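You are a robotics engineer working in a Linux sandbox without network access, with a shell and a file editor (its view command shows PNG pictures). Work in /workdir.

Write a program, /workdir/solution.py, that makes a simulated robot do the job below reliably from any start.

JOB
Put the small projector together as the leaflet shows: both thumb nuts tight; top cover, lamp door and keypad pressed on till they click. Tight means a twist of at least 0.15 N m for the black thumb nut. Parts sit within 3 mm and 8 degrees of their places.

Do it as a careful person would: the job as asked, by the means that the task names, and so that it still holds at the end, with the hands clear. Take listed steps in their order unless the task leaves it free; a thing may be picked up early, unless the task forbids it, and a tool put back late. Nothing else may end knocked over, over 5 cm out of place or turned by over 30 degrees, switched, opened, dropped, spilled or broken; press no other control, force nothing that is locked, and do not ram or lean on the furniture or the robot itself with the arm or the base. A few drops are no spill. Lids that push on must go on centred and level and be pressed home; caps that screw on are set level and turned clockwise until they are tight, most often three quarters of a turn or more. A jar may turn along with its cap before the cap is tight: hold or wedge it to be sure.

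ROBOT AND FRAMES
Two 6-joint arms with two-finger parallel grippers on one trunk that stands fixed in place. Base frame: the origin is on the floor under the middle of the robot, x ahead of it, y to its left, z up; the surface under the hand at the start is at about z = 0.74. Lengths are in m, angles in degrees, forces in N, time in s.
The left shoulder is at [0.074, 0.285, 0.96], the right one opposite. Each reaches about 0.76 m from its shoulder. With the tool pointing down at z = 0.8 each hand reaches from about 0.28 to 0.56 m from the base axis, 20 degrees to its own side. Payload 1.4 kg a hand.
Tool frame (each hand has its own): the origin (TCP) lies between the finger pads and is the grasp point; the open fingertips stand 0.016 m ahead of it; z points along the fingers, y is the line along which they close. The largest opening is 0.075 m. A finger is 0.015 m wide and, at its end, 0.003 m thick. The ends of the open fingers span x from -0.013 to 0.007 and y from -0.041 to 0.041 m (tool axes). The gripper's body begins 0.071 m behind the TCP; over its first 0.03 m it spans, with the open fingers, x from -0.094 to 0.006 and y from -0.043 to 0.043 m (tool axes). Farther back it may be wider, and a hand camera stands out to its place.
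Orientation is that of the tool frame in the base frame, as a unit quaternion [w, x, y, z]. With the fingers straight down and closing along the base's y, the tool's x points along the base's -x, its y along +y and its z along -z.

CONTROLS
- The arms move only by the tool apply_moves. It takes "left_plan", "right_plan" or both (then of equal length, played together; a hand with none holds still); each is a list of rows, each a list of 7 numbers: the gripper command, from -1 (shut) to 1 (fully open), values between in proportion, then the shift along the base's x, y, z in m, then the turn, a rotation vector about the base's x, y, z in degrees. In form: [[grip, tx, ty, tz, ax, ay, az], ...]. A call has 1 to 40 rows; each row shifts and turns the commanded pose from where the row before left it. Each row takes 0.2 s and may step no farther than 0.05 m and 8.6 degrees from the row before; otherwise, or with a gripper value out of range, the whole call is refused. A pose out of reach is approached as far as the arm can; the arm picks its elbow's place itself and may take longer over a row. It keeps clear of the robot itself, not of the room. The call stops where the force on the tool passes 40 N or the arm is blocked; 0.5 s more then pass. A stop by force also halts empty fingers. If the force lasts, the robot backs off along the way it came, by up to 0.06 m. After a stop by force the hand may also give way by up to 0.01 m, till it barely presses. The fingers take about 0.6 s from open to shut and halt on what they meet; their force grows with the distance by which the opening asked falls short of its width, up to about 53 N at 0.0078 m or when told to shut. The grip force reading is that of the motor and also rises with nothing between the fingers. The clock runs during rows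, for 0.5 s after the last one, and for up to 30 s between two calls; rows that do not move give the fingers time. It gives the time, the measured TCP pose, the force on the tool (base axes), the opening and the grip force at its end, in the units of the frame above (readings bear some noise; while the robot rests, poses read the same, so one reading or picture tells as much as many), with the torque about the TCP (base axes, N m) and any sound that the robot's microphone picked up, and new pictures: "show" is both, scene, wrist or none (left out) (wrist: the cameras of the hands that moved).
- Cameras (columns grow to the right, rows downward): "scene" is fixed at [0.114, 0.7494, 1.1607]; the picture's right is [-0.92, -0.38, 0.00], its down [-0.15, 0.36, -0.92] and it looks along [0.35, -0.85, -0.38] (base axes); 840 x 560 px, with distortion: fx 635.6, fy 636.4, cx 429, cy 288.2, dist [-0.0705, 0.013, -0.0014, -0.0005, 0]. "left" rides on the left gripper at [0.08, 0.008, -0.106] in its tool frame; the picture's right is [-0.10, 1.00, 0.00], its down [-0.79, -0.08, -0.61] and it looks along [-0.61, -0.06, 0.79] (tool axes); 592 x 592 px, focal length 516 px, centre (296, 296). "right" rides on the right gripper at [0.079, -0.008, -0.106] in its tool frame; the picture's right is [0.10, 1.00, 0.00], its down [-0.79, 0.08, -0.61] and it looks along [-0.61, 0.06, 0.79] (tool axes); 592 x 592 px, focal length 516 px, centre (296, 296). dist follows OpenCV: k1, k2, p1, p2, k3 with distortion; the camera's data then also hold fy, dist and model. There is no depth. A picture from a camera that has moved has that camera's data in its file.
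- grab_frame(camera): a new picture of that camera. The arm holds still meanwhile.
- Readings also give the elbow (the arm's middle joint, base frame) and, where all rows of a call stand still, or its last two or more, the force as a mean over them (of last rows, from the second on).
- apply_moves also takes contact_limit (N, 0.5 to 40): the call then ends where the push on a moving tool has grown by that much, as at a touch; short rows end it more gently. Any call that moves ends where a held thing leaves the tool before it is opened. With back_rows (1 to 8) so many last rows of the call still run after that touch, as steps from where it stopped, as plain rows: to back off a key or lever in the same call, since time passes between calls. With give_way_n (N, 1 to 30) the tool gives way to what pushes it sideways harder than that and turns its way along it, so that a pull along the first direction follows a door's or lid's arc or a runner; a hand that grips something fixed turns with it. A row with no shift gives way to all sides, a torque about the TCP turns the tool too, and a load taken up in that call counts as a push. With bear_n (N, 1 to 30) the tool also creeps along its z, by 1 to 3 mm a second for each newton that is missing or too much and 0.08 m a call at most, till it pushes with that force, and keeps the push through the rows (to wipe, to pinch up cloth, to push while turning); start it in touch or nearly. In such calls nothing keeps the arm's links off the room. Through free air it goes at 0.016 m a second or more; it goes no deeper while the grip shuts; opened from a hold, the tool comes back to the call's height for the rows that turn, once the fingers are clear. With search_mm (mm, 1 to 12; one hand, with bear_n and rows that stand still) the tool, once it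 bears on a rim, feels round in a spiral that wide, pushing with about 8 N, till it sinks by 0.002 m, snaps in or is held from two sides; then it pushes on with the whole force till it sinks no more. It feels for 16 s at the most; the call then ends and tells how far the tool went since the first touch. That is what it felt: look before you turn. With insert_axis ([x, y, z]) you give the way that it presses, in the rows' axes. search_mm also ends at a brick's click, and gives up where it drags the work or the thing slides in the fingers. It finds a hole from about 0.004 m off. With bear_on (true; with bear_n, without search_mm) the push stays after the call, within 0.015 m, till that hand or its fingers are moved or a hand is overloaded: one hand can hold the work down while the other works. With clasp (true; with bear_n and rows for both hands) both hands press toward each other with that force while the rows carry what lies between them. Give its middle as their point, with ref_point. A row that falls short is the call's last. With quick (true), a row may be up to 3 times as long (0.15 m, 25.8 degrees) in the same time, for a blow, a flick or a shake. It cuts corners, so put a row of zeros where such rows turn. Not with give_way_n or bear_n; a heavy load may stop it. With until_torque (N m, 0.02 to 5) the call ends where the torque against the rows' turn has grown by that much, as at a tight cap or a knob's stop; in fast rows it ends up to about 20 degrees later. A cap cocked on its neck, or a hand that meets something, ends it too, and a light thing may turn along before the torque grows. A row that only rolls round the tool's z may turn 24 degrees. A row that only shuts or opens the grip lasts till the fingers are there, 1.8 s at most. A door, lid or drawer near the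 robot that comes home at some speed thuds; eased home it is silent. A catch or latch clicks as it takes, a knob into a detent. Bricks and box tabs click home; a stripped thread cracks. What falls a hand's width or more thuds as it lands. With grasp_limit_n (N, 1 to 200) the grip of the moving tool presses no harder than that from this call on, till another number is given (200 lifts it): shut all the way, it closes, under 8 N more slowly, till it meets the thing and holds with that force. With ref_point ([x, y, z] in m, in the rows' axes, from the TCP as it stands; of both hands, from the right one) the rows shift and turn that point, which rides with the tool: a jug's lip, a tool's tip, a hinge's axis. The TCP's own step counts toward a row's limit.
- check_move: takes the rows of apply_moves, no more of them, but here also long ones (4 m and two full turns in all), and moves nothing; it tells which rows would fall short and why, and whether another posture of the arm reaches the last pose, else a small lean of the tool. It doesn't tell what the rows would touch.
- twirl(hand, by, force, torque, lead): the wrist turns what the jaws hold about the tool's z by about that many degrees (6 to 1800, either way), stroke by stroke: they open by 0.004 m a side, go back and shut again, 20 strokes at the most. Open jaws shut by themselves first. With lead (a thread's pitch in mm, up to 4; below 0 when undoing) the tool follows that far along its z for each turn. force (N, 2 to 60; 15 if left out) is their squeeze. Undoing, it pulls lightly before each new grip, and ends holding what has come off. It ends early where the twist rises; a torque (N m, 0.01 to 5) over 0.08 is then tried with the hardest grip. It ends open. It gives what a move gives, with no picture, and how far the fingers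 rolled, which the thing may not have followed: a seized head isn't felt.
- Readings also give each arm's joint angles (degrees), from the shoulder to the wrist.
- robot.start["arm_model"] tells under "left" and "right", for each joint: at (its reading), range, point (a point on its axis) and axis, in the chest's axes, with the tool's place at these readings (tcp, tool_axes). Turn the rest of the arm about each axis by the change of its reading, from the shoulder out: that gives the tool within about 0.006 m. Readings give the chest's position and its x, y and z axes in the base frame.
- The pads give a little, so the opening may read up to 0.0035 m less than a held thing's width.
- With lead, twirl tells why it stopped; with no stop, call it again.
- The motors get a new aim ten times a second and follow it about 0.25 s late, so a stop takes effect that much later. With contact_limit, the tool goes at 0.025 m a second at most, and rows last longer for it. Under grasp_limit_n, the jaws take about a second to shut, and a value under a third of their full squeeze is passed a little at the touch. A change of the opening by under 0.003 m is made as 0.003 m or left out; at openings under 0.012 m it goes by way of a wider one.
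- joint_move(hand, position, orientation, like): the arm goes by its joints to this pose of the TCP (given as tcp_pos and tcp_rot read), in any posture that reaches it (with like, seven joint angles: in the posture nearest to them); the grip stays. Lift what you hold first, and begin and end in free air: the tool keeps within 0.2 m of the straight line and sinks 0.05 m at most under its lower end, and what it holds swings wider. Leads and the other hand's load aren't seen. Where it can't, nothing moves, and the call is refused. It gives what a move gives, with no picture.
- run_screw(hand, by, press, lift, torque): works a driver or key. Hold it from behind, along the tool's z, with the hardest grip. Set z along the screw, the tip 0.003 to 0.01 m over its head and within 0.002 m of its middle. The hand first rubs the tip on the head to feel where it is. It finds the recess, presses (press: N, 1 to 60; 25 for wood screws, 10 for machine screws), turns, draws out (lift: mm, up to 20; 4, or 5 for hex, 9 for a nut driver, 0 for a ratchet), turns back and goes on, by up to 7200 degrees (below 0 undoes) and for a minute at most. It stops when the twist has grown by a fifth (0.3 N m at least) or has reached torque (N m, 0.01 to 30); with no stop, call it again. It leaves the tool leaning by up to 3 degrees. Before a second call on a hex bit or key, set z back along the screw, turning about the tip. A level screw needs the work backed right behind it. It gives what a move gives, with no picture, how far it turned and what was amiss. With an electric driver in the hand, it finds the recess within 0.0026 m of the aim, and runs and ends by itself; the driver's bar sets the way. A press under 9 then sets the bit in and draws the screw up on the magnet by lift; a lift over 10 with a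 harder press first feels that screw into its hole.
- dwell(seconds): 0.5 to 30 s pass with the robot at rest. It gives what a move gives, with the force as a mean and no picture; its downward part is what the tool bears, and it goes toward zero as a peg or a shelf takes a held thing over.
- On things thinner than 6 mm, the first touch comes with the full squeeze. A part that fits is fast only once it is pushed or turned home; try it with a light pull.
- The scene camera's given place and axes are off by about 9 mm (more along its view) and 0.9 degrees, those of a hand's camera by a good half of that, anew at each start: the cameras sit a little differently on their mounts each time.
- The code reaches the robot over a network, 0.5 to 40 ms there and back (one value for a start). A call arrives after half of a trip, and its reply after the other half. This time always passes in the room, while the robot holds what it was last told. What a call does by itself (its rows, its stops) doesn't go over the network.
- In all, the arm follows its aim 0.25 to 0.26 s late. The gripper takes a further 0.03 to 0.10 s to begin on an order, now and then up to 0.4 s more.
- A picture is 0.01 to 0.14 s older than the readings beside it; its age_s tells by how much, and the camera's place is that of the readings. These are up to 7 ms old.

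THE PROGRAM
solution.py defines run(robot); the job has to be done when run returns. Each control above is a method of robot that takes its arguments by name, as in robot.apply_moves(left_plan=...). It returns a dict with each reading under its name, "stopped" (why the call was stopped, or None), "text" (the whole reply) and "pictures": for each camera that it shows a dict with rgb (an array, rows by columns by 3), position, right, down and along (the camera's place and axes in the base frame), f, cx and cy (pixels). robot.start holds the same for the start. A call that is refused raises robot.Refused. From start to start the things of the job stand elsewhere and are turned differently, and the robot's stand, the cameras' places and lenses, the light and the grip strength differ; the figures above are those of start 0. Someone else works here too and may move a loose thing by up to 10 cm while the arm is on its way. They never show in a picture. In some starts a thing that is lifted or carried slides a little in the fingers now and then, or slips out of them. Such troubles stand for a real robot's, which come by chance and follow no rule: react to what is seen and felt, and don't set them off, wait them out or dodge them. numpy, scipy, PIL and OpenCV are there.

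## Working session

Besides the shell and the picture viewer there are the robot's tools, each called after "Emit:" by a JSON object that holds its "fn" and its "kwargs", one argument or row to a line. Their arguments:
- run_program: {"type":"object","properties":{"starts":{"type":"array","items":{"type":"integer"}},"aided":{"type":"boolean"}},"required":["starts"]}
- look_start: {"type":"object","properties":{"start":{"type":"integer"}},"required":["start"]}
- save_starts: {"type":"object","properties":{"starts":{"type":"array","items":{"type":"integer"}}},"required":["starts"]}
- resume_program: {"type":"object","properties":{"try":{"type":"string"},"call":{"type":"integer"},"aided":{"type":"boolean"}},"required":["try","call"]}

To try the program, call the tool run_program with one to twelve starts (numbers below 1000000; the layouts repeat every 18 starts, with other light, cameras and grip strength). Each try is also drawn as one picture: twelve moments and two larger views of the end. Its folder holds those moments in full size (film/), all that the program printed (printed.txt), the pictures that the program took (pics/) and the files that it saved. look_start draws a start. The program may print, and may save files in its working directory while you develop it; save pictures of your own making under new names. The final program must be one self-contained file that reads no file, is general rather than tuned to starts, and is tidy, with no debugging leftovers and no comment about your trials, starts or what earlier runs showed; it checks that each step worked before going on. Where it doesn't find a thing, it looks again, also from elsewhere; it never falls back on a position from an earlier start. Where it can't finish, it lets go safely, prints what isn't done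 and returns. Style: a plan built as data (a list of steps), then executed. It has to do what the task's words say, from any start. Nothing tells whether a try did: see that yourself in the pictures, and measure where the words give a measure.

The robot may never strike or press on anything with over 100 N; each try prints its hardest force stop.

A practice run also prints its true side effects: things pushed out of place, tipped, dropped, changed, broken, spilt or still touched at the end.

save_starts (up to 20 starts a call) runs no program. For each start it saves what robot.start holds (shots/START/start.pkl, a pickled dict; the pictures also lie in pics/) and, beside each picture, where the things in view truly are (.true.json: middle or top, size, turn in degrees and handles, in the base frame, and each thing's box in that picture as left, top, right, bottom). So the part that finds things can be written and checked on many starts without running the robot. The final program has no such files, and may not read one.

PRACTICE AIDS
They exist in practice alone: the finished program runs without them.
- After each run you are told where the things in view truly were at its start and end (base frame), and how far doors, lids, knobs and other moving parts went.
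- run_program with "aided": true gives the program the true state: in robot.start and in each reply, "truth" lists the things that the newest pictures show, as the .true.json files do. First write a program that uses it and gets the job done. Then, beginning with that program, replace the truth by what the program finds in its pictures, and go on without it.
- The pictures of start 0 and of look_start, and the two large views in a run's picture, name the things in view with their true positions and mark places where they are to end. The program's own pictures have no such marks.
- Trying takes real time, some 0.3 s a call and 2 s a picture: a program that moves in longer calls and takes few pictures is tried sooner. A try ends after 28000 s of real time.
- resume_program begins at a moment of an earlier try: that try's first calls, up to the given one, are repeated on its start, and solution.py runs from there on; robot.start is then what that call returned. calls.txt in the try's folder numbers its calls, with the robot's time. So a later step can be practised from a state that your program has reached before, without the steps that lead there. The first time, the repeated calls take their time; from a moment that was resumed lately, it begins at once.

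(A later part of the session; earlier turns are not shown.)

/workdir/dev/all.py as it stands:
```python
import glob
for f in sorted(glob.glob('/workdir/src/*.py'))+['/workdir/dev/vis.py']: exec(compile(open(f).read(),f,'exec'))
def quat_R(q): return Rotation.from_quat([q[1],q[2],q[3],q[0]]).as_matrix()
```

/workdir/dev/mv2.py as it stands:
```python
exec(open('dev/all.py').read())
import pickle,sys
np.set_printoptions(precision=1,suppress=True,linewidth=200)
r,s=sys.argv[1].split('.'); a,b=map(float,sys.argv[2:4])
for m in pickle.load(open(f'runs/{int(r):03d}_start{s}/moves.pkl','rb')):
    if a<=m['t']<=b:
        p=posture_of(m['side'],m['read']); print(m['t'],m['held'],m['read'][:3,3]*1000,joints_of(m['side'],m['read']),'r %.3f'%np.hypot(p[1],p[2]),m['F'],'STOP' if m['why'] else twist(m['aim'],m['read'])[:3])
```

```bash
cd /workdir && python dev/mv2.py 26.14 309 330 | cut -c1-200; cat src/h_plan.py
```

```text
309.2 None [ 796.7 -345.2  845. ] [  0.4  79.4  35.6   5.   92.3 -98.3] r 0.507 [-2.6, -0.4, 0.6] [ 0.7  1.5 -2.2]
311.1 None [ 798.6 -338.   818.6] [  0.9  83.3  34.2   2.   92.1 -97.6] r 0.508 [-10.9, 0.8, 2.9] [-1.6 -2.1 -3.5]
312.7 None [ 797.1 -338.   808.5] [  1.   84.8  32.7   2.9  92.6 -97.6] r 0.509 [-14.0, -0.2, 4.1] [-0.4 -3.7 -1.8]
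322.9 None [ 763.6 -324.8  786.7] [  2.5  75.4  56.8 -10.8  94.  -96.7] r 0.480 [1.2, -0.1, -0.5] [ 2.2  0.5 10. ]
324.0 None [ 762.4 -326.6  835.2] [  2.3  68.5  58.7  -5.2  93.9 -96.9] r 0.477 [5.3, 1.1, -1.8] [-0.4 -0.3  5.1]
325.6 None [ 762.3 -325.5  834.6] [  2.4  68.5  59.   -5.6  93.8 -96.9] r 0.477 [6.3, -0.5, -0.8] [-0.3 -1.4  5.7]
326.8 None [ 762.  -326.4  834.1] [  2.3  68.5  59.   -5.5  93.9 -96.9] r 0.477 [0.0, -0.8, 0.0] [-0.  -0.5  6.2]
327.5 None [ 762.  -326.5  834.1] [  2.3  68.5  59.   -5.5  93.9 -96.9] r 0.477 [1.0, 0.3, 0.2] [-0.  -0.4  6.2]
328.7 None [ 762.  -326.5  834.1] [  2.3  68.5  59.   -5.5  93.9 -96.9] r 0.477 [0.4, 0.4, -0.2] [-0.  -0.4  6.2]
329.4 None [ 762.  -327.8  833. ] [  2.2  68.7  58.6  -5.   93.9 -97. ] r 0.477 [-0.9, -0.1, 0.7] [-1.6 -0.8 -2.4]


# ------------------------------------------------- choosing grips and routes

# x, y and the height of the fingertips on the part, direction of closing, width (mm), and a cost
GRIPS = {
    "wheel": [(0, 0, 30, 0, 44, 0), (0, 0, 30, 90, 8, 0.8)],
    "optics": [(0, y, 20, 0, 56, cost) for y, cost in ((-6, 0), (4, 0.5), (15, 2), (-16, 1))] + [(0, 9.3, 35.5, 90, 24, 1.5)],
    "fan": [(0, 0, 34, 0, 50, 0), (0, 0, 34, 90, 15, 0.8), (-17, 0, 34, 90, 15, 2)],
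    "lamp": [(0, 0, 36.5, 0, 8, 0.2), (0, 0, 21, 90, 46, 0), (0, 0, 21, 0, 46, 0.3),
             (0, -16, 24, 0, 46, 2), (16, 0, 24, 90, 46, 2)],
    "ballast": [(0, 0, 22, 0, 56, 0), (0, 0, 20, 90, 12, 0.5)],
    "blower": [(x, 0, 6.5, 90, 46, (x / 12) ** 2) for x in (-9, 0, 9, 16)],
    "mains": [(0, 0, 9, 90, 26, 0), (0, 0, 12, 0, 27.4, 1), (0, 0, 16.5, 0, 27.4, 2.5), (0, -9, 14, 0, 21.6, 3)],
    "filter": [(0, 0, 27, 0, 50, 0), (0, 0, 28, 90, 10, 0.8)],
    "speaker": [(0, 0, 17, 0, 36, 0), (0, 0, 17, 90, 12, 0.8)],
    "spacer": [(0, 0, 14, 0, 12, 0)],
    "video": [(0, 0, 6, 90, 23.4, 0), (0, 0, 6, 0, 24, 0.5)],
    "nut": [(0, 0, 10, 0, 22.4, 0)],
    "keypad": [(0, 0, 6.8, 90, 31, 0), (0, 0, 6.8, 0, 49, 0.3)],
    "door": [(0, 0, 10.2, 90, 6.8, 0), (0, 0, 10.2, 0, 30.4, 0.5)],
    "cover": [(30, 61.5, 33, 90, 27, 0), (-46, -66.5, 33, 90, 17, 0.5), (-88.5, -34, 33, 0, 33, 1), (78.5, 35, 33, 0, 53, 1)],
    "case": [(x, s * 73.5, 13, 90, 3, abs(x) / 80) for x in (-75, -40, -10, 20, 75) for s in BOTH if (x, s) != (20, -1)]
            + [(s * 103.5, y, 13, 0, 3, 1) for y in (-50, 6) for s in BOTH],
}
PEGS = {"mains": [(27, 11, 11, angle, 13.4, 3) for angle in range(30, 200, 15)]}
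TILTS = (-20, -10, 0, 10, 18, 25, 32, 38, 44, 50, 56, 62)
FINGERTIP = np.array([0.0, 0.0, 0.016])
FINGER_END = np.mgrid[-5:8:2, 0:1, 2:17:2].reshape(3, -1).T / 1000
TIGHT_ROOM = 0.0025
HOP = 3.0
YAWS = np.arange(0, 360, 15)


class Grip:
    """The tool's pose in a part's frame, the width between the fingers, a cost, and how the hand stands before it shuts."""

    def __init__(self, G, width, cost=0.0, approach=None):
        self.G, self.width, self.cost, self.approach = G, width, cost, approach or self

    def opening(self, room):
        return float(np.clip(self.width + 2 * room, 0.0125, FULL_OPENING))

    def clearance(self, relief, T):
        return relief.clearance(carry(T @ self.G, gripper_points(self.opening(TIGHT_ROOM))))

    def bite(self, relief, opening):
        """The share of a finger's end that would be inside the part if the fingers were only so far apart."""
        pads = [carry(self.G, FINGER_END + (0, side * opening / 2, 0)) for side in BOTH]
        return min(np.mean(pad[:, 2] < relief.layers[0][relief.cells(pad)]) for pad in pads)


def upright_grip(spot, yaw, tilt, width, cost):
    R = tool_turn(yaw, tilt)
    tip = np.asarray(spot, float) + (0, 0, 6 * abs(np.sin(np.radians(tilt))))
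    tip[:2] += rz(yaw)[:2, 0] * 5 * np.sin(np.radians(tilt))
    return Grip(pose(tip / 1000 - R @ FINGERTIP, R), width / 1000, cost)


def grip_ways(kind, table=GRIPS):
    """Spot, yaw, width and cost of the grips on an upright part, but for those that its symmetry repeats."""
    ways = (90, -90) if KINDS[kind].symmetry == 1 else (90,)
    return [(np.array([x, y, z], float), angle + way, width, cost) for x, y, z, angle, width, cost in table.get(kind, ()) for way in ways]


@functools.cache
def own_relief(kind):
    return Relief([(KINDS[kind].shape, np.eye(4))], ground=0.0)


@functools.cache
def grips_of(kind):
    grips = [upright_grip(spot, yaw, tilt, width, cost) for spot, yaw, width, cost in grip_ways(kind) for tilt in TILTS]
    return [grip for grip in grips if grip.clearance(own_relief(kind), np.eye(4))]


def askew(kind, grip, angle):
    """The grip with a hand that comes at the part from an angle; None if that would not take hold."""
    own, pivot = own_relief(kind), flat(*carry(grip.G, FINGERTIP * 0.6))
    G = pivot @ flat(0, 0, 0, angle) @ inv(pivot) @ grip.G
    wider = (Grip(G, width) for width in np.arange(grip.width, 0.069, 0.002))
    approach = next((way for way in wider if way.clearance(own, np.eye(4)) > 1), grip)
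    if approach.width > grip.width + 0.001 and approach.bite(own, grip.width * 0.8) > 0.2:
        return Grip(grip.G, grip.width, grip.cost + 1 + abs(angle) / 10, approach)


@functools.cache
def far_grips(kind):
    """Grips for a long reach: much tilted and high on the part and, where it has flat sides, short and askew."""
    own, grips, flat_sides = own_relief(kind), [], KINDS[kind].symmetry != ROUND and kind not in LARGE
    ways = [(*way, flat_sides) for way in grip_ways(kind)] + [(*way, False) for way in grip_ways(kind, PEGS)]
    for (spot, yaw, width, cost, sided), tilt in itertools.product(ways, range(44, 69, 2)):
        for short in range(0, 1 + 15 * sided, 5):
            higher = (upright_grip(spot - rz(yaw)[:, 0] * short + (0, 0, lift), yaw, tilt, width, cost + 0.5 + short / 7 + lift / 4)
                      for lift in range(13))
            grip = next((grip for grip in higher if grip.clearance(own, np.eye(4)) > 1), None)
            if grip and grip.bite(own, grip.width - 0.003) > 0.28:
                grips += [grip] + [askew(kind, grip, angle) for angle in (-27, -20, -10, 10, 20, 27) if sided]
    return [grip for grip in grips if grip]


def lying_grips(kind, rest):
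    """Grips on a part that lies on its side; with those that come steeply from its top it can be stood up."""
    up, top, corners, grips = rest[2, :3], np.array([0.0, 0, 1]), KINDS[kind].shape.solids[0].corners, []
    across, middle = np.cross(up, top), corners.mean(0)
    ways = [(across, top, tilt) for tilt in (-40, -20, 0, 20, 34, 40, 45, 50, 56)] + [(top, across, tilt) for tilt in (-40, -20, 0, 20, 40)]
    for closing, behind, tilt in ways:
        z = -np.cos(np.radians(tilt)) * up - np.sin(np.radians(tilt)) * behind
        tip = middle * (1, 1, 1.4 if behind is top and tilt > 30 else 1)
        height = max(carry(rest, middle)[2] - 0.005, 0.0017) + 0.007 * abs(z @ behind)
        tip += up * (height - carry(rest, tip)[2])
        for way in BOTH:
            R = np.c_[np.cross(way * closing, z), way * closing, z]
            grips.append(Grip(pose(tip - R @ FINGERTIP, R), float(np.ptp(corners @ closing))))
    return grips


def copies(kind, T):
    """The poses in which a part looks as it does at T."""
    count = KINDS[kind].symmetry
    return np.array([T @ flat(0, 0, 0, 360 * k / count) for k in range(count)])


def strain(arm, T):
    """Costs for how awkward true tool poses are for the arm; infinite where they are out of reach."""
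    x = arm.eye.numbers
    read = T @ inv(arm.eye.mount @ twisted(np.eye(4), x[12:18]) @ arm.eye.fingers)
    read[..., :3, 3] -= x[7:10] / 1000
    posture = posture_of(arm.side, read)
    spare = LONGEST - np.hypot(posture[1], np.maximum(-posture[2], posture[2] + 0.05))
    q = np.moveaxis(joints_at(arm.side, posture), 0, -1) - x[:6]
    room = np.minimum(q - JOINT_LOW, JOINT_HIGH - q).min(-1)
    camera = T[..., 0, :3] @ CAMERA_SPOT + T[..., 0, 3]
    cost = (2 * np.maximum(0, 1 - spare / 0.04) ** 2 + np.maximum(0, 4 - spare / 0.0027) + np.maximum(0, 1 - room / 15)
            + np.maximum(0, 0.26 - posture[1]) / 0.05 + (np.maximum(0, np.abs(posture[4]) - 20) / 25) ** 2)
    return np.where((spare > 0) & (room > 3) & (camera > 0.228) & (posture[1] > 0.16), cost, np.inf)


def tilt_of(T):
    """How far tool poses are tilted toward their camera's side."""
    return -np.degrees(np.arcsin(np.clip(T[..., 2, 0], -1, 1)))


def bench_cost(arm, T):
    return strain(arm, T) + (tilt_of(T) / 55) ** 2


def seat_cost(arm, kind, T):
    """Costs for tool poses that put a part into its place; a nut needs an upright hand that can turn."""
    cost = strain(arm, T) + ((tilt_of(T) + 3) / 17) ** 2
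    if kind != "nut":
        return cost
    stroke = np.max([strain(arm, T @ flat(0, 0, 0, angle)) for angle in (-50, 50)], 0)
    return np.where(np.abs(tilt_of(T)) < 2.5, cost + stroke, np.inf)


def swing_of(arm, T):
    """The angles between which the hand can roll about its own axis from a pose."""
    angles = np.arange(-240, 241, 5)
    blocked = strain(arm, T @ np.array([flat(0, 0, 0, angle) for angle in angles])) > 3.5
    return angles[blocked & (angles <= 0)].max(initial=-240) + 15, angles[blocked & (angles >= 0)].min(initial=240) - 15


def cheapest(bounds, extra, most=400):
    """The index at which bounds plus a costly extra is least, and that sum."""
    best, least = None, np.inf
    order = np.argsort(bounds, axis=None)[:most]
    for index in zip(*np.unravel_index(order, bounds.shape)):
        if bounds[index] >= least:
            break
        value = bounds[index] + extra(*index)
        if value < least:
            best, least = index, value
    return best, least


def spots_for(kind, room, bench, rest=np.eye(4), step=0.024):
    """Poses on the bench in a stance, by places and yaws, and how far each keeps from what is in the way."""
    every = round(step / bench.CELL)
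    places = bench.points[::every, ::every][room[::every, ::every] > 0.004]
    places = places[np.min([np.hypot(*(places - shoulder(side)[:2]).T) for side in SIDES.values()], 0) < 0.62]
    poses = np.array([[flat(0, 0, BENCH, yaw) for yaw in YAWS]] * len(places)).reshape(-1, len(YAWS), 4, 4)
    poses[..., :2, 3] = places[:, None]
    foot = np.unique(carry(rest, box_points(KINDS[kind].shape, 0.012))[:, :2].round(5), axis=0)
    turned = np.array([foot @ rz(yaw)[:2, :2].T for yaw in YAWS])
    return poses @ rest, np.array([room[bench.cells(turned + place)].min(1) for place in places]).reshape(-1, len(YAWS))


class Route:
    """The ways of a thing to its goals: straight, or by way of free spots where it is gripped anew."""

    def __init__(self, job, thing, goals, final, reserved=()):
        """With reserved, a scene that is yet to come about, the thing is only to be moved out of its way."""
        self.job, self.thing, self.goals, self.final = job, thing, goals, final
        scene = scene_of(t for t in job.world.known(thing) if not t.rides_with(thing))
        self.scene, self.relief, self.spots_only = scene + list(reserved), Relief(scene), bool(reserved)
        self.around_goal = Relief(reserved) if reserved else self.relief
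        self.hands = [(arm, grip) for arm in job.arms.values() for grip in grips_of(thing.sort)]
        self.lying, self.rest = lean_of(thing.T) > 45, stance_of(thing.sort, thing.T)
        self.spots = self.beds = None

    def to_goal(self, arm, grip):
        """The best goal for a thing held so, and its cost."""
        index, cost = cheapest(self.final(arm, self.goals @ grip.G),
                               lambda k: SQUEEZE_COST[grip.clearance(self.around_goal, self.goals[k])], 40)
        return index and self.goals[index], cost

    def free_spots(self, rest):
        """Poses on the bench in a stance, and costs for how crowded they are."""
        poses, margins = spots_for(self.thing.sort, self.job.bench.room(self.scene), self.job.bench, rest)
        roomy = margins.max(1) > 0.016
        return poses[roomy], np.where(margins > 0.016, 1.5 * np.maximum(0, 1 - margins / 0.05) ** 2, np.inf)[roomy]

    def study_spots(self):
        """For each free spot, the cost of going on from there with each hand and grip."""
        self.spots, crowding = self.free_spots(np.eye(4))
        count = self.thing.kind.symmetry
        costs = np.stack([bench_cost(arm, self.spots @ grip.G) for arm, grip in self.hands], -1)
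        gripping = np.array([grip.cost for _, grip in self.hands])
        ahead = np.array([self.to_goal(*hand)[1] for hand in self.hands])
        for _ in range(2):
            self.onward = (costs + gripping + ahead).reshape(len(costs), count, len(YAWS) // count, len(self.hands))
            remaining = np.tile(self.onward.min((1, 3)), count) + crowding + HOP
            ahead = np.minimum(ahead, (costs + remaining[..., None]).min((0, 1), initial=np.inf))
        self.remaining = remaining + 1.5 * self.thing.hops

    def to_stand(self, arm, grip):
        """The best free spot on which to stand a thing held so, and the cost of the whole way from there."""
        if self.spots is None:
            self.study_spots()

        def squeezes(place, yaw):
            onward = self.onward[place, :, yaw % self.onward.shape[2]]
            turned = self.spots[place, yaw % self.onward.shape[2]::self.onward.shape[2]]
            again = cheapest(onward, lambda k, m: SQUEEZE_COST[self.hands[m][1].clearance(self.relief, turned[k])], 12)[1]
            return SQUEEZE_COST[grip.clearance(self.relief, self.spots[place, yaw])] + again - onward.min()

        index, cost = cheapest(bench_cost(arm, self.spots @ grip.G) + self.remaining, squeezes, 30)
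        return index and self.spots[index], cost

    def study_beds(self):
        """For each free spot, the cost of standing the thing up with each hand and grip after it has been laid there."""
        self.beds, crowding = self.free_spots(self.rest)
        hands = [(arm, grip, self.to_stand(arm, grip)[1]) for arm in self.job.arms.values()
                 for grip in lying_grips(self.thing.sort, self.rest) if grip.G[2, 2] < -0.5]
        self.risers = [grip for _, grip, _ in hands]
        self.rising = np.stack([bench_cost(arm, self.beds @ grip.G) + cost + crowding + HOP for arm, grip, cost in hands], -1)
        self.rising[..., [not grip.clearance(Relief([]), raised(self.rest, BENCH)) for grip in self.risers]] = np.inf

    def to_bed(self, arm, grip):
        """The best free spot on which to lay a lying thing held so, and the cost of the whole way from there."""
        if self.beds is None:
            self.study_beds()

        def squeezes(*index):
            again = cheapest(self.rising[index], lambda k: SQUEEZE_COST[self.risers[k].clearance(self.relief, self.beds[index])], 6)[1]
            return SQUEEZE_COST[grip.clearance(self.relief, self.beds[index])] + again - self.rising[index].min()

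        index, cost = cheapest(bench_cost(arm, self.beds @ grip.G) + self.rising.min(-1), squeezes, 100)
        return index and self.beds[index], cost

    def to_spot(self, arm, grip):
        spot, cost = self.to_stand(arm, grip)
        return self.to_bed(arm, grip) if spot is None and self.lying else (spot, cost)

    def destination(self, arm, grip):
        """Where a thing held so should go next, whether that is a goal, and the cost."""
        goal, straight = (None, np.inf) if self.spots_only else self.to_goal(arm, grip)
        spot, roundabout = (None, np.inf) if straight < HOP + 1 else self.to_spot(arm, grip)
        return (goal, True, straight) if straight <= roundabout else (spot, False, roundabout)

    def first_grip(self, shunned=()):
        """The arm and grip with which to take the thing, its pose as that grip sees it, and the cost."""
        if self.lying:
            return self.best_of(lying_grips(self.thing.sort, self.rest), self.thing.T[None], shunned)
        starts = copies(self.thing.sort, self.thing.T)
        best = self.best_of(grips_of(self.thing.sort), starts, shunned)
        return best if best[3] < 8 else self.best_of(far_grips(self.thing.sort), starts, shunned, best)

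    def best_of(self, grips, starts, shunned, best=(None, None, None, np.inf)):
        options = []
        for arm, grip in itertools.product(self.job.arms.values(), grips):
            tools = starts @ grip.approach.G
            repeats = sum((np.abs(tools - T).max((1, 2)) < 0.1) * 2.5 for T in shunned)
            index, cost = cheapest(bench_cost(arm, tools) + grip.cost + repeats,
                                   lambda k: SQUEEZE_COST[grip.approach.clearance(self.relief, starts[k])])
            if index:
                options.append((cost, arm, grip, starts[index]))
        for spots in (False, True):
            for cost, arm, grip, start in sorted(options, key=lambda option: option[0]):
                if cost + HOP * spots < best[3] and (spots or not self.spots_only):
                    total = cost + (self.to_spot if spots else self.to_goal)(arm, grip)[1]
                    best = (arm, grip, start, total) if total < best[3] else best
        return best


def best_rake(job, thing):
    """The arm, its pose in a thing's frame, and the shift by which to draw the thing out of a crowd or into reach."""
    scene = scene_of(t for t in job.world.known(thing) if not t.rides_with(thing))
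    own, relief, room = Relief([(thing.shape, thing.T)]), Relief(scene), job.bench.room(scene)
    foot, hand, options = carry(thing.T, box_points(thing.shape, 0.012)), gripper_points(0.0), []

    def drawback(shift):
        margin = min(room[job.bench.cells(foot + shift * share)].min() for share in (0.5, 1))
        far = min(length((thing.middle + shift - shoulder(side))[:2]) for side in SIDES.values())
        return np.inf if margin < 0.004 else 0.02 / min(margin, 0.02) + max(0.0, far - 0.6) / 0.004

    shift = min((rz(angle)[:, 0] * far for angle in YAWS for far in (0.02, 0.035)), key=drawback)
    ways = [(0, 0, yaw) for yaw in (-60, 0, 60)] + [(tilt, roll, 0) for tilt in range(30, 73, 6) for roll in (-100, -85, 0, 85, 100)]
    for arm, (tilt, roll, yaw), beyond in itertools.product(job.arms.values(), ways, (0.014, 0.007, 0)):
        out = thing.middle - shoulder(arm.side)
        R = tool_turn(np.degrees(np.arctan2(out[1], out[0])) + yaw, tilt) @ rz(roll)
        T = pose(thing.middle - shift / length(shift) * beyond - R @ FINGERTIP, R)
        tips = carry(T, hand[hand[:, 2] > -0.01])
        T = raised(T, np.max(own.layers[0][own.cells(tips)] - tips[:, 2]))
        if T[2, 3] > thing.middle[2] and all(relief.clearance(carry(shifted(T, by - (0, 0, 0.002)), hand)) for by in (shift * 0, shift)):
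            options.append((max(bench_cost(arm, T), bench_cost(arm, shifted(T, shift))) - beyond / 0.005, arm, inv(thing.T) @ T))
    cost, arm, G = min(options, key=lambda option: option[0], default=(np.inf, None, None))
    if thing.parent is not None or not np.isfinite(cost + drawback(shift)):
        raise Trouble(f"no grip reaches the {thing.kind.title}")
    return arm, G, shift


def seated_scene(T, before):
    """The case at T with all that goes into it before the named part."""
    names = list(SEATS)[:list(SEATS).index(before)]
    return [(KINDS["case"].shape, T)] + [(KINDS[name.split()[0]].shape, T @ SEATS[name].in_case) for name in names]


def work_costs(job, places):
    """For poses of the case, the summed cost of fitting all parts that are still loose."""
    total = np.zeros(len(places))
    loose = [job.world[name] for name in SEATS if not job.world[name].fitted]
    for thing in sorted(loose, key=lambda thing: thing.sort != "nut"):
        relief, alive = Relief(seated_scene(np.eye(4), thing.name), ground=0.0), np.isfinite(total)
        seats = copies(thing.sort, SEATS[thing.name].in_case)[::3 if thing.kind.symmetry == ROUND else 1]
        least = np.full(alive.sum(), np.inf)
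        for grip in grips_of(thing.sort):
            if not -15 < tilt_of(grip.G) < (1 if thing.sort == "nut" else 35):
                continue
            at_hand = thing.known and lean_of(thing.T) < 45
            fetch = {arm: min(HOP + 1.5, bench_cost(arm, copies(thing.sort, thing.T) @ grip.G).min() if at_hand else np.inf)
                     for arm in job.arms.values()}
            for seat in seats:
                squeeze = SQUEEZE_COST[grip.clearance(relief, seat)] + grip.cost
                for arm in fetch if np.isfinite(squeeze) else ():
                    least = np.minimum(least, seat_cost(arm, thing.sort, places[alive] @ (seat @ grip.G)) + squeeze + fetch[arm])
        total[alive] += np.minimum(least, 25)
        total[total > total.min() + 60] = np.inf
    return total


def in_the_way(thing, places, margin=0.02):
    """Whether a thing stands where the case would at each of these poses."""
    rim = np.unique(box_points(thing.shape, 0.03)[:, :2], axis=0)
    rim = carry(thing.T, np.c_[rim, np.full(len(rim), thing.kind.middle[2])])
    local = (rim[:, :2] - places[..., None, :2, 3]) @ places[..., :2, :2]
    return np.any(np.all(np.abs(local) < KINDS["case"].size[:2] / 2 + margin, -1), -1)


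def best_case_place(job):
    """Where the case should stand for the work: its present pose, if moving it is not worth the trouble."""
    world, case = job.world, job.world["case"]
    others = [t for t in world.known(case) if t.parent is not case]
    fixed = [t for t in others if t.sort in ("holder", "cover", "leaflet")]
    places, margins = spots_for("case", job.bench.room(scene_of(fixed)), job.bench, step=0.02)
    places, margins = places[margins > 0.018], margins[margins > 0.018]
    moving = np.min([bench_cost(arm, case.T @ grip.G) + bench_cost(arm, places @ grip.G) + grip.cost
                     for arm in job.arms.values() for grip in grips_of("case")
                     if np.isfinite(strain(arm, case.T @ grip.G))] + [np.full(len(places), np.inf)], 0)
    moving += HOP * (1 + case.hops) + np.maximum(0, 1 - margins / 0.04) * 2
    moving += sum(in_the_way(thing, places) * (HOP + 1) for thing in others if thing not in fixed)
    places, moving = places[np.isfinite(moving)], moving[np.isfinite(moving)]
    if case.parent is None:
        places, moving = np.concatenate([case.T[None], places]), np.r_[0, moving]
    return places[np.argmin(moving + work_costs(job, places))]


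class Lookouts:
    """Tool poses high over the bench, their costs, and how well each shows each place on the bench."""

    def __init__(self, arm, view, places):
        poses = np.array([pose((x, y, z), tool_turn(np.degrees(np.arctan2(y - 0.3 * arm.side, x - 0.06)) + by, tilt))
                          for x in np.arange(0.28, 0.64, 0.07) for y in np.arange(-0.15, 0.56, 0.07) * arm.side
                          for z in (0.92, 1.0) for by in range(-90, 91, 30) for tilt in (-20, -5, 10, 25)])
        costs = strain(arm, poses)
        self.poses, self.costs, self.places = poses[costs < 2.5], costs[costs < 2.5], places
        self.view, self.to_camera = view.without_colours(), inv(arm.eye.fingers)
        self.blind = cv2.dilate(np.pad(view.hidden, 1, constant_values=1).astype(np.uint8), disc(30))[1:-1, 1:-1]
        self.shown = np.array([self.shown_from(T) for T in self.poses], np.float32)

    def shown_from(self, T):
        camera = T @ self.to_camera
        column, row = np.clip(self.view.pixels(carry(inv(camera), self.places)), 0, np.array(self.view.size) - 1).astype(int).T
        sight = self.places - camera[:3, 3]
        distance = np.linalg.norm(sight, axis=1)
        return ((1 - self.blind[row, column]) * np.clip((0.65 - distance) / 0.2, 0, 1)
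                * np.clip((-sight[:, 2] / distance - 0.42) / 0.25, 0, 1))

    def best(self, T, interest, puzzling, costs):
        """The index of the lookout that shows the most for the way to it from T, and that gain.

        Puzzling things, of which it is not known which way they face, should be seen from that side."""
        gains = self.shown @ interest
        for thing in puzzling:
            sight = thing.middle - (self.poses @ self.to_camera)[:, :3, 3]
            side = np.abs(sight @ thing.T[:3, 1]) / np.linalg.norm(sight, axis=1)
            gains += 40 * side ** 2 * self.shown[:, np.linalg.norm(self.places - thing.middle, axis=1).argmin()]
        way = np.linalg.norm(self.poses[:, :3, 3] - T[:3, 3], axis=1) + 0.2 * np.linalg.norm(self.poses[:, :3, 0] - T[:3, 0], axis=1)
        gains /= 1 + 0.1 * costs + 0.5 * way
        return gains.argmax(), gains.max()
```

```bash
cd /workdir && cat dev/show.py | head -50; python dev/mv2.py 26.14 750 760 | cut -c1-200;  python dev/mv2.py 26.14 556 580 | cut -c1-200
```

```text
# show.py run i j k ... : overlays of the believed poses on logged pictures
exec(open('/workdir/dev/all.py').read())
import glob
def load(run):
    r,_,st=str(run).partition('.'); return pickle.load(open(glob.glob(f'/workdir/runs/{int(r):03d}_start{st or "*"}/log.pkl')[0],'rb'))
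def view_of(l):
    v=View(dict(rgb=cv2.imdecode(l['jpg'],1),f=l['f'],cx=l['centre'][0]+.5,cy=l['centre'][1]+.5),l['cam'],[(gripper_shape(l['opening'],.8),l['tool'])])
    v.raw=cv2.imdecode(l['jpg'],1).astype(np.float32); v.rgb=(v.raw*v.gain).astype(np.float32); v.opponent=(v.rgb@TO_OPPONENT).astype(np.float32); return v
def items_of(l): return {n:(Shape(case_solids(min(12,l['parts']))) if n=='case' and l.get('parts') else KINDS[n.split()[0]].shape,T) for n,T in l['things'].items() if n!='leaflet'}
if __name__=='__main__':
    a=[x for x in sys.argv[2:] if x[0]!='-']; o=dict(x[1:].split('=') for x in sys.argv[2:] if x[0]=='-')
    L=load(sys.argv[1]); ims=[]; box_=eval(o.get('box','(0,0,592,440)'))
    for i in a:
        if ':' in i: L=load(i.split(':')[0]); i=i.split(':')[1]
        l=L[int(i.rstrip('r'))]; ims.append(overlay(view_of(l),[] if i[-1]=='r' else list(items_of(l).values()),box_=box_,zoom=float(o.get('z',1.3))))
    sheet('/workdir/v/s.jpg',ims,int(o.get('c',2)),a)
750.2 None [ 745.9 -205.7  795.1] [ 7.8 73.7 46.2  3.5 90.9  3.6] r 0.496 [-1.9, -0.4, -0.1] [-2.9  2.4  3.4]
752.1 None [ 746.  -202.5  783.4] [ 8.2 75.1 46.3  1.6 91.2  3.1] r 0.496 [-12.8, -1.7, 1.6] [-2.5  0.3  3. ]
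753.6 None [ 745.7 -205.1  782.1] [ 8.3 75.4 45.8  2.3 92.5  2.6] r 0.496 [-3.4, -0.1, 0.7] [-1.9  0.5  2.1]
754.6 None [ 751.6 -205.4  778.7] [ 8.2 76.8 44.9  0.1 92.5  2.6] r 0.497 [-5.7, -1.1, 2.2] [-7.7  0.8 -9. ]
755.3 None [ 753.9 -204.9  778.2] [ 8.3 77.2 44.7 -0.9 92.6  2.6] r 0.498 [-5.7, 0.2, 2.8] [-10.    0.3 -13.5]
756.6 None [ 753.5 -204.4  776.1] [ 8.2 77.4 44.9 -1.3 92.2  2.5] r 0.497 [7.9, 1.0, 0.1] [ -9.6  -0.2 -11.4]
758.4 None [ 755.  -204.   777.9] [ 8.2 77.3 45.  -1.9 92.2  2.5] r 0.497 [-0.8, -0.2, -0.9] STOP
759.2 None [ 751.9 -205.   773.4] [ 8.2 75.7 51.  -8.3 92.   1.7] r 0.489 [12.1, 1.1, 0.2] [0.6 1.3 6.3]
556.1 lamp [ 576.  -289.4  803.7] [ -3.   38.6 117.7 -34.2  74.9  -7.6] r 0.318 [1.3, 0.0, -2.6] [ 6.3  2.  17.4]
556.9 lamp [ 575.9 -289.4  803.7] [ -3.   38.6 117.8 -34.2  74.9  -7.6] r 0.318 [2.1, 0.3, -1.5] [ 6.4  2.  17.4]
558.5 lamp [ 575.4 -288.4  784.6] [ -2.7  42.  118.2 -38.5  75.5  -7.7] r 0.316 [-1.5, -0.8, 0.5] [ 7.   1.5 10.8]
560.0 lamp [ 583.7 -285.7  785.5] [ -2.4  43.3 117.1 -40.5  75.3  -7.6] r 0.320 [-0.9, -0.2, -0.1] [ 6.9  0.8 11.8]
561.2 lamp [ 584.6 -285.7  781.6] [ -2.4  44.2 117.  -41.5  75.4  -7.6] r 0.321 [-1.4, -0.3, 5.9] [6.  0.8 3.2]
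562.1 lamp [ 585.1 -285.6  781.1] [ -2.4  44.4 116.7 -41.3  75.2  -7.7] r 0.322 [-6.5, -0.1, 10.1] [ 5.5  0.7 -1.3]
563.4 lamp [ 584.5 -284.8  792.6] [ -2.3  42.  116.8 -38.6  75.4  -7.6] r 0.321 [0.8, -1.0, -1.7] [ 7.5  0.7 16.9]
566.8 lamp [ 608.8 -158.3  848.3] [ 18.5  39.5 103.6 -23.2 106.3   9.3] r 0.366 [0.7, -0.5, 1.3] [ 6.1  1.9 10.9]
567.5 lamp [ 609.  -158.9  848.4] [ 18.4  39.5 103.7 -23.3 106.3   9.4] r 0.365 [-0.4, -0.4, -0.4] [ 5.9  2.5 10.8]
569.3 lamp [ 615.1 -149.3  821. ] [ 19.1  44.9 103.3 -30.1 106.4   9.8] r 0.367 [-8.5, 0.6, 15.8] [ -0.8  -6.4 -18.8]
570.8 lamp [ 615.1 -150.7  818.7] [ 19.2  45.3 103.2 -30.2 107.1   9.6] r 0.367 [-12.2, -0.3, 27.5] [ -8.6 -12.8 -52.1]
571.8 lamp [ 612.9 -148.6  819.3] [ 19.6  44.9 102.9 -28.6 107.2   8.9] r 0.368 [1.1, 0.9, 2.9] STOP
572.9 lamp [ 599.4 -160.7  810.7] [ 18.5  43.4 105.  -25.6 106.2  10.5] r 0.361 [0.7, -0.1, -2.2] [ 4.9  3.1 19.2]
574.7 lamp [ 607.1 -135.9  848.9] [ 21.5  40.6 101.1 -20.7 110.1  13.3] r 0.374 [-2.3, -1.6, -0.5] [ 5.3  3.9 13.2]
575.4 lamp [ 607.1 -135.9  848.9] [ 21.5  40.6 101.1 -20.7 110.1  13.3] r 0.374 [-1.9, -2.0, -0.1] [ 5.3  3.9 13.2]
577.2 lamp [ 605.8 -133.8  790.4] [ 21.8  49.  101.5 -28.9 110.4  14.2] r 0.372 [-1.4, -0.9, 0.3] [ 6.2  3.5 13.7]
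578.7 lamp [ 606.9 -132.8  785. ] [ 21.7  50.1 101.9 -31.4 109.6  12.4] r 0.371 [-1.8, 0.8, 0.0] [ 6.5  3.  13.6]
579.9 lamp [ 608.5 -132.8  772.9] [ 21.6  52.4 101.2 -33.1 109.6  12.5] r 0.373 [-0.7, 0.2, 1.2] [ 4.9  3.  13.3]
```

```bash
cd /workdir && cat src/g_arm.py src/f_room.py
```

```text
# ---------------------------------------------------------------- the arms

LONGEST, EASY_REACH, HEADROOM = 0.5157, 0.495, 0.018
MOST_LAG = np.array([9, 9, 10, 2, 2.5, 1.5])
SLACK = np.array([0.7, 0.7, 0.7, 0.7, 0.8, 0.9])
STIFFNESS = np.radians([80, 80, 80, 10, 10, 10])
PUSHES, FIRM_PUSH = (8, 14, 19, 24, 29, 33, 36), 24


class Trouble(Exception):
    """A step did not go as it should."""


class Impossible(Exception):
    """The work cannot go on."""


class Lost(Trouble):
    """A thing is not where it was taken to be."""

    def __init__(self, thing):
        super().__init__(f"the {thing.kind.title} is not where it was")
        self.thing = thing


def tool_turn(yaw, tilt=0.0):
    """The tool pointing down, its camera behind it, and tilted ahead in the direction of yaw."""
    return rz(yaw) @ ry(-tilt) @ DOWN


def camera_pose(picture):
    axes = np.array([picture[name] for name in ("right", "down", "along")]).T
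    return pose(picture["position"], Rotation.from_matrix(axes).as_matrix())


def tool_pose(reply, hand):
    w, x, y, z = reply[hand + "_tcp_rot"]
    return pose(reply[hand + "_tcp_pos"], Rotation.from_quat([x, y, z, w]).as_matrix())


def within_reach(side, posture, reach):
    """The pose of a posture, with the wrist drawn in and the hand tipped up as far as the joints need."""
    posture = posture.copy()
    posture[1] = min(posture[1], np.sqrt(reach ** 2 - posture[2] ** 2))
    posture[3] -= max(0.0, joints_at(side, posture)[3] - JOINT_HIGH[3] + 2)
    return pose_of(side, posture)


def levelled(side, postures):
    """A way through postures on which the hand tilts no more than its two ends ask, if the wrist allows that."""
    first, last = (pose_of(side, posture) for posture in postures[[0, -1]])
    last, way = flat(0, 0, 0, -yaw_of(last @ inv(first))) @ last, postures.copy()
    for t, posture in zip(np.linspace(0, 1, len(way)), way):
        wrist = pose_of(side, posture) @ flat(-HAND_OFFSET, 0, -HAND_LENGTH)
        R = blend(first, last, t)[:3, :3]
        wrist[:3, :3] = rz(yaw_of(wrist[:3, :3] @ R.T)) @ R
        posture[3:] = posture_of(side, wrist @ flat(HAND_OFFSET, 0, HAND_LENGTH))[3:]
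    q = joints_at(side, way.T).T[:, 4:]
    allowed = np.all((q > JOINT_LOW[4:]) & (q < JOINT_HIGH[4:])) and np.abs(np.diff(way[:, 3:], axis=0)).max() < 20
    return way if allowed else postures


class Arm:
    """Moves one hand to true poses, and takes its pictures."""

    def __init__(self, robot, hand, world):
        self.robot, self.hand, self.side, self.world = robot, hand, SIDES[hand], world
        self.eye, self.gain, self.held, self.hold, self.heard = world.eyes[hand], None, None, None, ""
        self.take_in(robot.start)
        self.aim, self.bias, self.grip = self.read, np.zeros(6), FULL_OPENING

    def take_in(self, reply):
        self.reply, self.read = reply, tool_pose(reply, self.hand)
        self.opening = reply[self.hand + "_opening"]
        self.force, self.torque = (reply[self.hand + name][2] for name in ("_contact_force", "_wrist_torque"))
        self.heard += str(reply.get("heard") or "")
        self.eye.set_reading(self.read)

    @property
    def T(self):
        return self.eye.T

    def play(self, path, pace=1.0, **options):
        """Runs through poses as the arm reads them, and openings of the jaws; tells why it stopped early, if it did."""
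        rows = []
        for item in path:
            if np.ndim(item) == 0:
                self.grip, item = item, self.aim
            shift, turning = item[:3, 3] - self.aim[:3, 3], turn_of(item[:3, :3] @ self.aim[:3, :3].T)
            q = np.array([joints_of(self.side, T) for T in (item, self.aim)])
            bending = np.ptp(q, axis=0)[1:4].max() / np.clip((q[:, 2].min() - 25) / 4, 1.2, 9)
            n = int(np.ceil(max(1, max(length(shift) / 0.049, length(turning) / 8.5) / pace, bending)))
            grip = float(np.clip(2 * self.grip / FULL_OPENING - 1, -1, 1))
            rows += [[grip, *(shift / n).tolist(), *(turning / n).tolist()]] * n
            self.aim = item
        if pace > 1:
            options["quick"] = True
        for first in range(0, len(rows), 40):
            self.take_in(self.robot.apply_moves(**{self.hand + "_plan": rows[first:first + 40]}, **options))
            why = self.reply["stopped"] or next((text for key, text in self.reply.items() if "out of reach" in key), None)
            if why:
                self.resync()
                return why
        return None

    def move(self, path, **options):
        why = self.play(path, **options)
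        if why:
            raise Trouble(why)

    def rest(self):
        """Waits till the arm stands still."""
        for _ in range(4):
            before = self.read
            self.play([self.grip])
            if gap_between(before, self.read)[0] < 0.001:
                break

    def resync(self):
        self.aim, self.bias = self.read, np.clip(self.bias, -MOST_LAG, MOST_LAG)

    def retrim(self):
        """In free air: renews the trim of the aim wherever it is off by more than friction explains."""
        lag = twist(self.aim, self.read)
        self.bias = np.where(np.abs(lag - self.bias) > (5, 5, 5, 1.5, 1.5, 1.5), lag, self.bias)

    def aim_for(self, T, push=0.0):
        """What to command so that the soft joints hold the tool at T while it pushes straight down."""
        aim = twisted(self.eye.reading_for(T), self.bias)
        q = joints_of(self.side, aim)
        here = tool_of(self.side, q)
        levers = np.array([(tool_of(self.side, q + step) - here)[2, 3] for step in np.eye(6) * 0.1]) / np.radians(0.1)
        return tool_of(self.side, q - push * levers / STIFFNESS) @ inv(here) @ aim

    def go(self, T, **options):
        """Straight to a true pose."""
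        self.move([self.aim_for(T)], **options)

    def set_grip(self, opening, **options):
        self.move([opening], **options)

    def path_between(self, A, B, level, step):
        """Poses from above A to above B at a height of the tool's centre; the joints turn evenly, or keep a load level."""
        ends = [raised(E, max(0.0, level - E[2, 3])) for E in (A, B)]
        first, last = (posture_of(self.side, E) for E in ends)
        n = int(np.ceil(max(1, np.abs(first - last)[[0, 3, 4, 5]].max() / 160 / step, gap_between(*ends)[0] / step)))
        postures, path = np.linspace(first, last, n + 1), []
        stretch = {k: np.clip(length(posture_of(self.side, E)[1:3]), EASY_REACH, LONGEST) for k, E in ((0, A), (n, B))}
        for k, posture in enumerate(postures if self.held is None else levelled(self.side, postures)):
            posture[2] += max(0.0, level - pose_of(self.side, posture)[2, 3])
            path.append(within_reach(self.side, posture, stretch.get(k, EASY_REACH)))
        return path

    def outline(self, opening=None):
        """Points on the hand and on what it holds, in the tool's frame."""
        points = gripper_points(max(self.opening, self.grip) if opening is None else opening)[::4]
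        if self.held is None:
            return points
        return np.vstack([points, carry(self.held.local, box_points(self.held.shape))])

    def relief(self, *without):
        return Relief(scene_of(t for t in self.world.known(*without) if not t.rides_with(self.eye)))

    def above(self, T, opening=None, spare=0.006):
        """The pose T, raised until the hand and its load are above all that is near."""
        return raised(T, max(0.0, self.relief().rise(carry(T, self.outline(opening))) + spare))

    def safe_level(self, T):
        """The lowest height of the tool's centre at which it passes over everything on its way to T."""
        relief, points, level = self.relief(), self.outline(), min(self.T[2, 3], T[2, 3])
        for P in self.path_between(self.T, T, level, 0.012):
            level = max(level, P[2, 3] + relief.rise(carry(P, points)) + HEADROOM)
        return level

    def travel(self, T, level=0.0):
        """To a true pose, over all that is known and no lower than level."""
        level = max(level, self.safe_level(T), (BENCH + 0.08) * (self.held is None))
        self.retrim()
        goal = self.aim_for(T)
        level += max(goal[2, 3] - T[2, 3], self.aim[2, 3] - self.T[2, 3])
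        path = self.path_between(self.aim, goal, level, 0.04 if self.held is None else 0.027)
        if path[0][2, 3] > self.aim[2, 3] + 0.005:
            path.insert(0, path[0])
        if path[-1][2, 3] > goal[2, 3] + 0.015:
            path += [path[-1], raised(goal, 0.01)]
        self.move(path + [goal])
        self.rest()

    def draw_back(self):
        """Up above all that is near, and in from full stretch."""
        posture = posture_of(self.side, self.aim_for(self.above(self.T, spare=0.015)))
        self.move([within_reach(self.side, posture, reach) for reach in (LONGEST, EASY_REACH)], pace=0.3)

    def miss(self, T):
        return twist(self.eye.reading_for(T), self.read)

    def descend(self, T, pace=0.2):
        """Straight down to a pose, making up for what friction holds back."""
        self.go(T, pace=pace)
        lag = self.miss(T)[2]
        if lag < -1.2:
            self.bias[2] += max(lag, -5.0)
            self.go(T, pace=pace)

    def settle(self, T, tolerance, tries=6):
        """Comes down to a pose, every joint from the same side each time, and trims the aim until it is met."""
        for _ in range(tries):
            goal = self.aim_for(T)
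            q = joints_of(self.side, goal)
            up = joints_of(self.side, raised(goal, 0.002)) - q
            away = up + np.where(up < -0.02, -1, 1) * SLACK
            run_in = [tool_of(self.side, q + away * share) @ inv(tool_of(self.side, q)) @ goal for share in (1, 1, 0.6, 0.25)]
            self.move(run_in + [goal])
            miss = self.miss(T)
            if length(miss[:2]) < tolerance and abs(miss[2]) < 1.5 + tolerance and length(miss[3:]) < 0.2 + 0.6 * tolerance:
                return
            self.bias += miss * (1.0 if length(miss[:3]) > 1.5 else 0.7)

    def push(self, T):
        """Bears down firmly at a pose, and harder still till a catch is heard."""
        for force in PUSHES:
            if self.play([self.aim_for(T, force)], pace=0.3) or self.clicked and force >= FIRM_PUSH:
                break
        self.play([self.aim_for(T)], pace=0.4)

    @property
    def clicked(self):
        """Whether a catch was heard to take, and not to let go since."""
        return self.heard.rfind("snap") > self.heard.rfind("pop")

    def look(self):
        picture = self.robot.grab_frame(camera=self.hand)["pictures"][self.hand]
        view = View(picture, np.eye(4), gain=self.gain)
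        self.gain = view.gain
        view.eye, view.read = self.eye, self.read
        view.mask = gripper_shape(self.opening, 0.8)
        self.world.attend(view)
        return view

    def find_fingers(self):
        """Learns where the open fingers are before the camera, from another side if need be; returns the view."""
        best = Fit(None)
        for yaw in (0, -30, 30):
            if yaw:
                self.go(self.T @ flat(0, 0, 0, yaw))
            view = self.look()
            shape, due = gripper_shape(self.opening), view.camera @ inv(self.eye.mount)
            view.fingers = []
            for nearer in (-0.008, 0, 0.008):
                fit = fit_pose(view, shape, shifted(due, view.camera[:3, 2] * nearer), belief(6, 0.4), (), 45, due)
                fit = fit_pose(view, shape, fit.T, belief(6, 0.4), (), 10, due)
                fit.T = inv(view.camera) @ fit.T
                best = max(best, fit, key=lambda fit: fit.share)
            if best.share > 0.65:
                break
        if best.share < 0.3:
            raise Impossible(f"the {self.hand} camera does not show the fingers")
        self.eye.fingers = best.T
        self.eye.set_reading(self.read)
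        self.world.aim(view)
        return view


# ------------------------------------------------------------ room for the hand

FULL_OPENING = 0.075
MARGINS = (1, 2, 3, 4, 6, 9)
SQUEEZE_COST = {0: np.inf, 1: 7.0, 2: 2.2, 3: 0.9, 4: 0.4, 6: 0.15, 9: 0.0}
CAMERA_SPOT = np.array([0.08, 0.0, -0.106])


def hand_points():
    """Points on the fingers (y as of a shut hand) and on the rail and the camera, with room to spare."""
    sections = np.array(FINGER_SECTIONS)[::-1]
    finger = []
    for z in [*np.arange(16, -30, -3.0), *np.arange(-32, -65, -6.0)]:
        x0, x1, y0, y1 = (np.interp(z, sections[:, 0], column) for column in sections[:, 1:].T)
        step = 3.0 if z > -30 else 6.0
        finger += [(x, y1, z) for x in np.linspace(x0, x1, int((x1 - x0) / step) + 2)]
        finger += [(x, y, z) for x in (x0, x1) for y in np.linspace(y0, y1, int((y1 - y0) / step) + 2)[:-1]]
    rail = [(x, y, z) for x in range(-102, 23, 8) for y in range(-72, 73, 8) for z in (-56, -90) if z == -56 or x > 10]
    camera = np.mgrid[-12:13:8, -28:29:8, -22:3:8].reshape(3, -1).T @ ry(-37.7).T + CAMERA_SPOT * 1000
    return np.array(finger) / 1000, np.vstack([rail, camera]) / 1000


FINGER_POINTS, BODY_POINTS = hand_points()


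def gripper_points(opening):
    finger = FINGER_POINTS + (0, opening / 2, 0)
    return np.vstack([finger, finger * (1, -1, 1), BODY_POINTS])


def box_points(shape, step=0.02):
    """Points throughout the box round a shape."""
    lines = [np.linspace(a, b, int((b - a) / step) + 2) for a, b in zip(shape.low, shape.high)]
    return np.stack(np.meshgrid(*lines), -1).reshape(-1, 3)


class Relief:
    """The heights of a scene in cells of 1 mm, widened by each of the margins and, for travel, by more."""

    def __init__(self, scene, ground=BENCH):
        tops = []
        for shape, T in scene:
            tops += np.split(carry(T, shape.corners), shape.starts[1:])
        everything = np.vstack(tops + [[(0.4, 0, 0)]] * (not tops))[:, :2]
        self.corner = everything.min(0) - 0.03
        self.size = np.ceil((everything.max(0) + 0.03 - self.corner) * 1000).astype(int)
        heights = np.full(self.size[::-1], ground, np.float32)
        for top in sorted(tops, key=lambda top: top[:, 2].max()):
            outline = cv2.convexHull(np.rint((top[:, :2] - self.corner) * 16000).astype(np.int32))
            cv2.fillConvexPoly(heights, outline, float(top[:, 2].max()), shift=4)
        self.layers = []
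        for margin in range(1, MARGINS[-1] + 1):
            if margin in MARGINS:
                self.layers.append(heights)
            heights = cv2.dilate(heights, cv2.getStructuringElement(cv2.MORPH_CROSS if margin % 2 else cv2.MORPH_RECT, (3, 3)))
        self.wide, self.top = cv2.dilate(heights, np.ones((25, 25), np.uint8)), float(heights.max())

    def cells(self, points):
        x, y = np.clip(np.rint((points[:, :2] - self.corner) * 1000).astype(int), 0, self.size - 1).T
        return y, x

    def clearance(self, points):
        """About how many mm the points keep from the scene, also while they rise straight up."""
        points = points[points[:, 2] < self.top + 0.003]
        cells, passed = self.cells(points), 0
        for margin, layer in zip(MARGINS, self.layers):
            if np.any(points[:, 2] < layer[cells] + min(margin, 6) * 0.00025):
                break
            passed = margin
        return passed

    def rise(self, points):
        """How far the points must rise to be above all that is near them."""
        return float(np.max(self.wide[self.cells(points)] - points[:, 2]))


def scene_view(picture):
    K = np.array([[picture["f"], 0, picture["cx"]], [0, picture.get("fy", picture["f"]), picture["cy"]], [0, 0, 1]])
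    plain = K.copy()
    plain[1, 1] = picture["f"]
    rgb = cv2.undistort(np.asarray(picture["rgb"]), K, np.asarray(picture.get("dist", np.zeros(5)), float), None, plain)
    return View({**picture, "rgb": rgb}, camera_pose(picture))


class Bench:
    """A grid that tells where the bench may be, where things may stand on it, and where it is bare."""

    CELL, CORNER, SIZE = 0.004, np.array([0.16, -0.72]), (200, 360)
    COARSE = np.s_[3:180:6, 15:-15:6]

    def __init__(self, overview):
        self.points = self.CORNER + np.moveaxis(np.indices(self.SIZE), 0, -1) * self.CELL
        self.ground = np.dstack([self.points, np.full(self.SIZE, BENCH)]).reshape(-1, 3)
        self.places = self.ground.reshape(*self.SIZE, 3)[self.COARSE].reshape(-1, 3) + (0, 0, 0.01)
        self.votes = np.zeros((2, *self.SIZE))
        shown, bare = self.as_shown(overview, np.zeros(overview.size[::-1], bool))
        _, parts, stats, _ = cv2.connectedComponentsWithStats(cv2.morphologyEx(bare, cv2.MORPH_OPEN, disc(2)))
        top = cv2.findNonZero((parts == 1 + stats[1:, 4].argmax()).astype(np.uint8))
        self.top = cv2.fillConvexPoly(np.zeros(self.SIZE, np.uint8), cv2.boxPoints(cv2.minAreaRect(top)).astype(np.int32), 1)
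        taken = cv2.morphologyEx(cv2.erode(self.top, disc(3)) & shown & (1 - bare), cv2.MORPH_OPEN, disc(1))
        first_row = top[..., 1].min()
        self.top[first_row:] |= 1 - shown[first_row:]
        self.possible = cv2.dilate(self.top, disc(10))
        self.possible[0] = 0
        self.promise = np.maximum(cv2.dilate(taken, disc(6)), 0.2 * cv2.dilate(self.top, disc(4)))

    def as_shown(self, view, hidden):
        """The cells that a view shows, and those that it shows bare."""
        seen = carry(inv(view.camera), self.ground)
        pixels = view.pixels(seen)
        column, row = np.clip(np.rint(pixels), 0, np.array(view.size) - 1).astype(int).T
        shown = view.inside(pixels, 3) & (seen[:, 2] > 0.05) & ~hidden[row, column]
        return np.array([shown, shown & (view.bare[row, column] > 0.5)], np.uint8).reshape(2, *self.SIZE)

    def note(self, view, scene):
        self.votes += self.as_shown(view, view.hidden | view.cover(scene, 8))

    def is_free(self, spot, views, scene):
        """Whether the views show nothing but the scene on these cells; notes what else they show."""
        odd = np.zeros(self.SIZE, np.uint8)
        for view in views:
            shown, bare = self.as_shown(view, view.hidden | view.cover(scene, 10))
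            odd |= cv2.morphologyEx(shown - bare, cv2.MORPH_OPEN, disc(1)) & spot
        if odd.sum() > 10:
            self.block(cv2.dilate(odd, disc(4)))
        return odd.sum() <= 10

    def block(self, cells):
        self.votes[0] += 50 * cells

    def cells(self, points):
        index = np.clip(np.rint((points[..., :2] - self.CORNER) / self.CELL).astype(int), 0, np.array(self.SIZE) - 1)
        return index[..., 0], index[..., 1]

    def covered(self, scene):
        grid = np.zeros(self.SIZE, np.uint8)
        for shape, T in scene:
            x, y = self.cells(carry(T, shape.corners))
            cv2.fillConvexPoly(grid, cv2.convexHull(np.c_[y, x].astype(np.int32)), 1)
        return grid

    def leaflet_pose(self, scene):
        """The leaflet's foot is where a wide stretch that is not bare begins behind the things."""
        taken = np.sign(self.votes[0] - 2 * self.votes[1]) * cv2.erode(self.top, disc(8))
        taken = np.where(self.covered(scene), -1, taken).astype(np.float32)
        offsets, best = np.moveaxis(np.mgrid[-35:36, -65:66], 0, -1) * self.CELL, []
        for yaw in range(-15, 16, 3):
            x, y = np.moveaxis(offsets @ rz(yaw)[:2, :2], -1, 0)
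            pattern = (np.abs(y) < 0.22) * (x > -0.02) * (x < 0.06) * np.sign(x)
            scores = cv2.filter2D(taken, -1, pattern.astype(np.float32), borderType=cv2.BORDER_CONSTANT)
            scores[self.points[..., 0] < 0.5] = -np.inf
            best.append((scores.max(), flat(*self.points.reshape(-1, 2)[scores.argmax()], BENCH, yaw)))
        return max(best, key=lambda item: item[0])[1]

    def room(self, scene=()):
        """For each cell, how far it is from the bench's edge and from these things."""
        bare = (self.votes[1] > 0.55 * self.votes[0]).astype(np.uint8)
        bare = np.where(self.votes[0] > 0, cv2.morphologyEx(bare, cv2.MORPH_CLOSE, disc(1)), cv2.morphologyEx(bare, cv2.MORPH_CLOSE, disc(12)))
        return cv2.distanceTransform(np.pad(bare & (1 - self.covered(scene)), 1), cv2.DIST_L2, 5)[1:-1, 1:-1] * self.CELL
```

```bash
cd /workdir && python dev/show.py 26.14 26 24 48 50 51r 51 -z=0.8 -c=3
```

```text
(no output)
```

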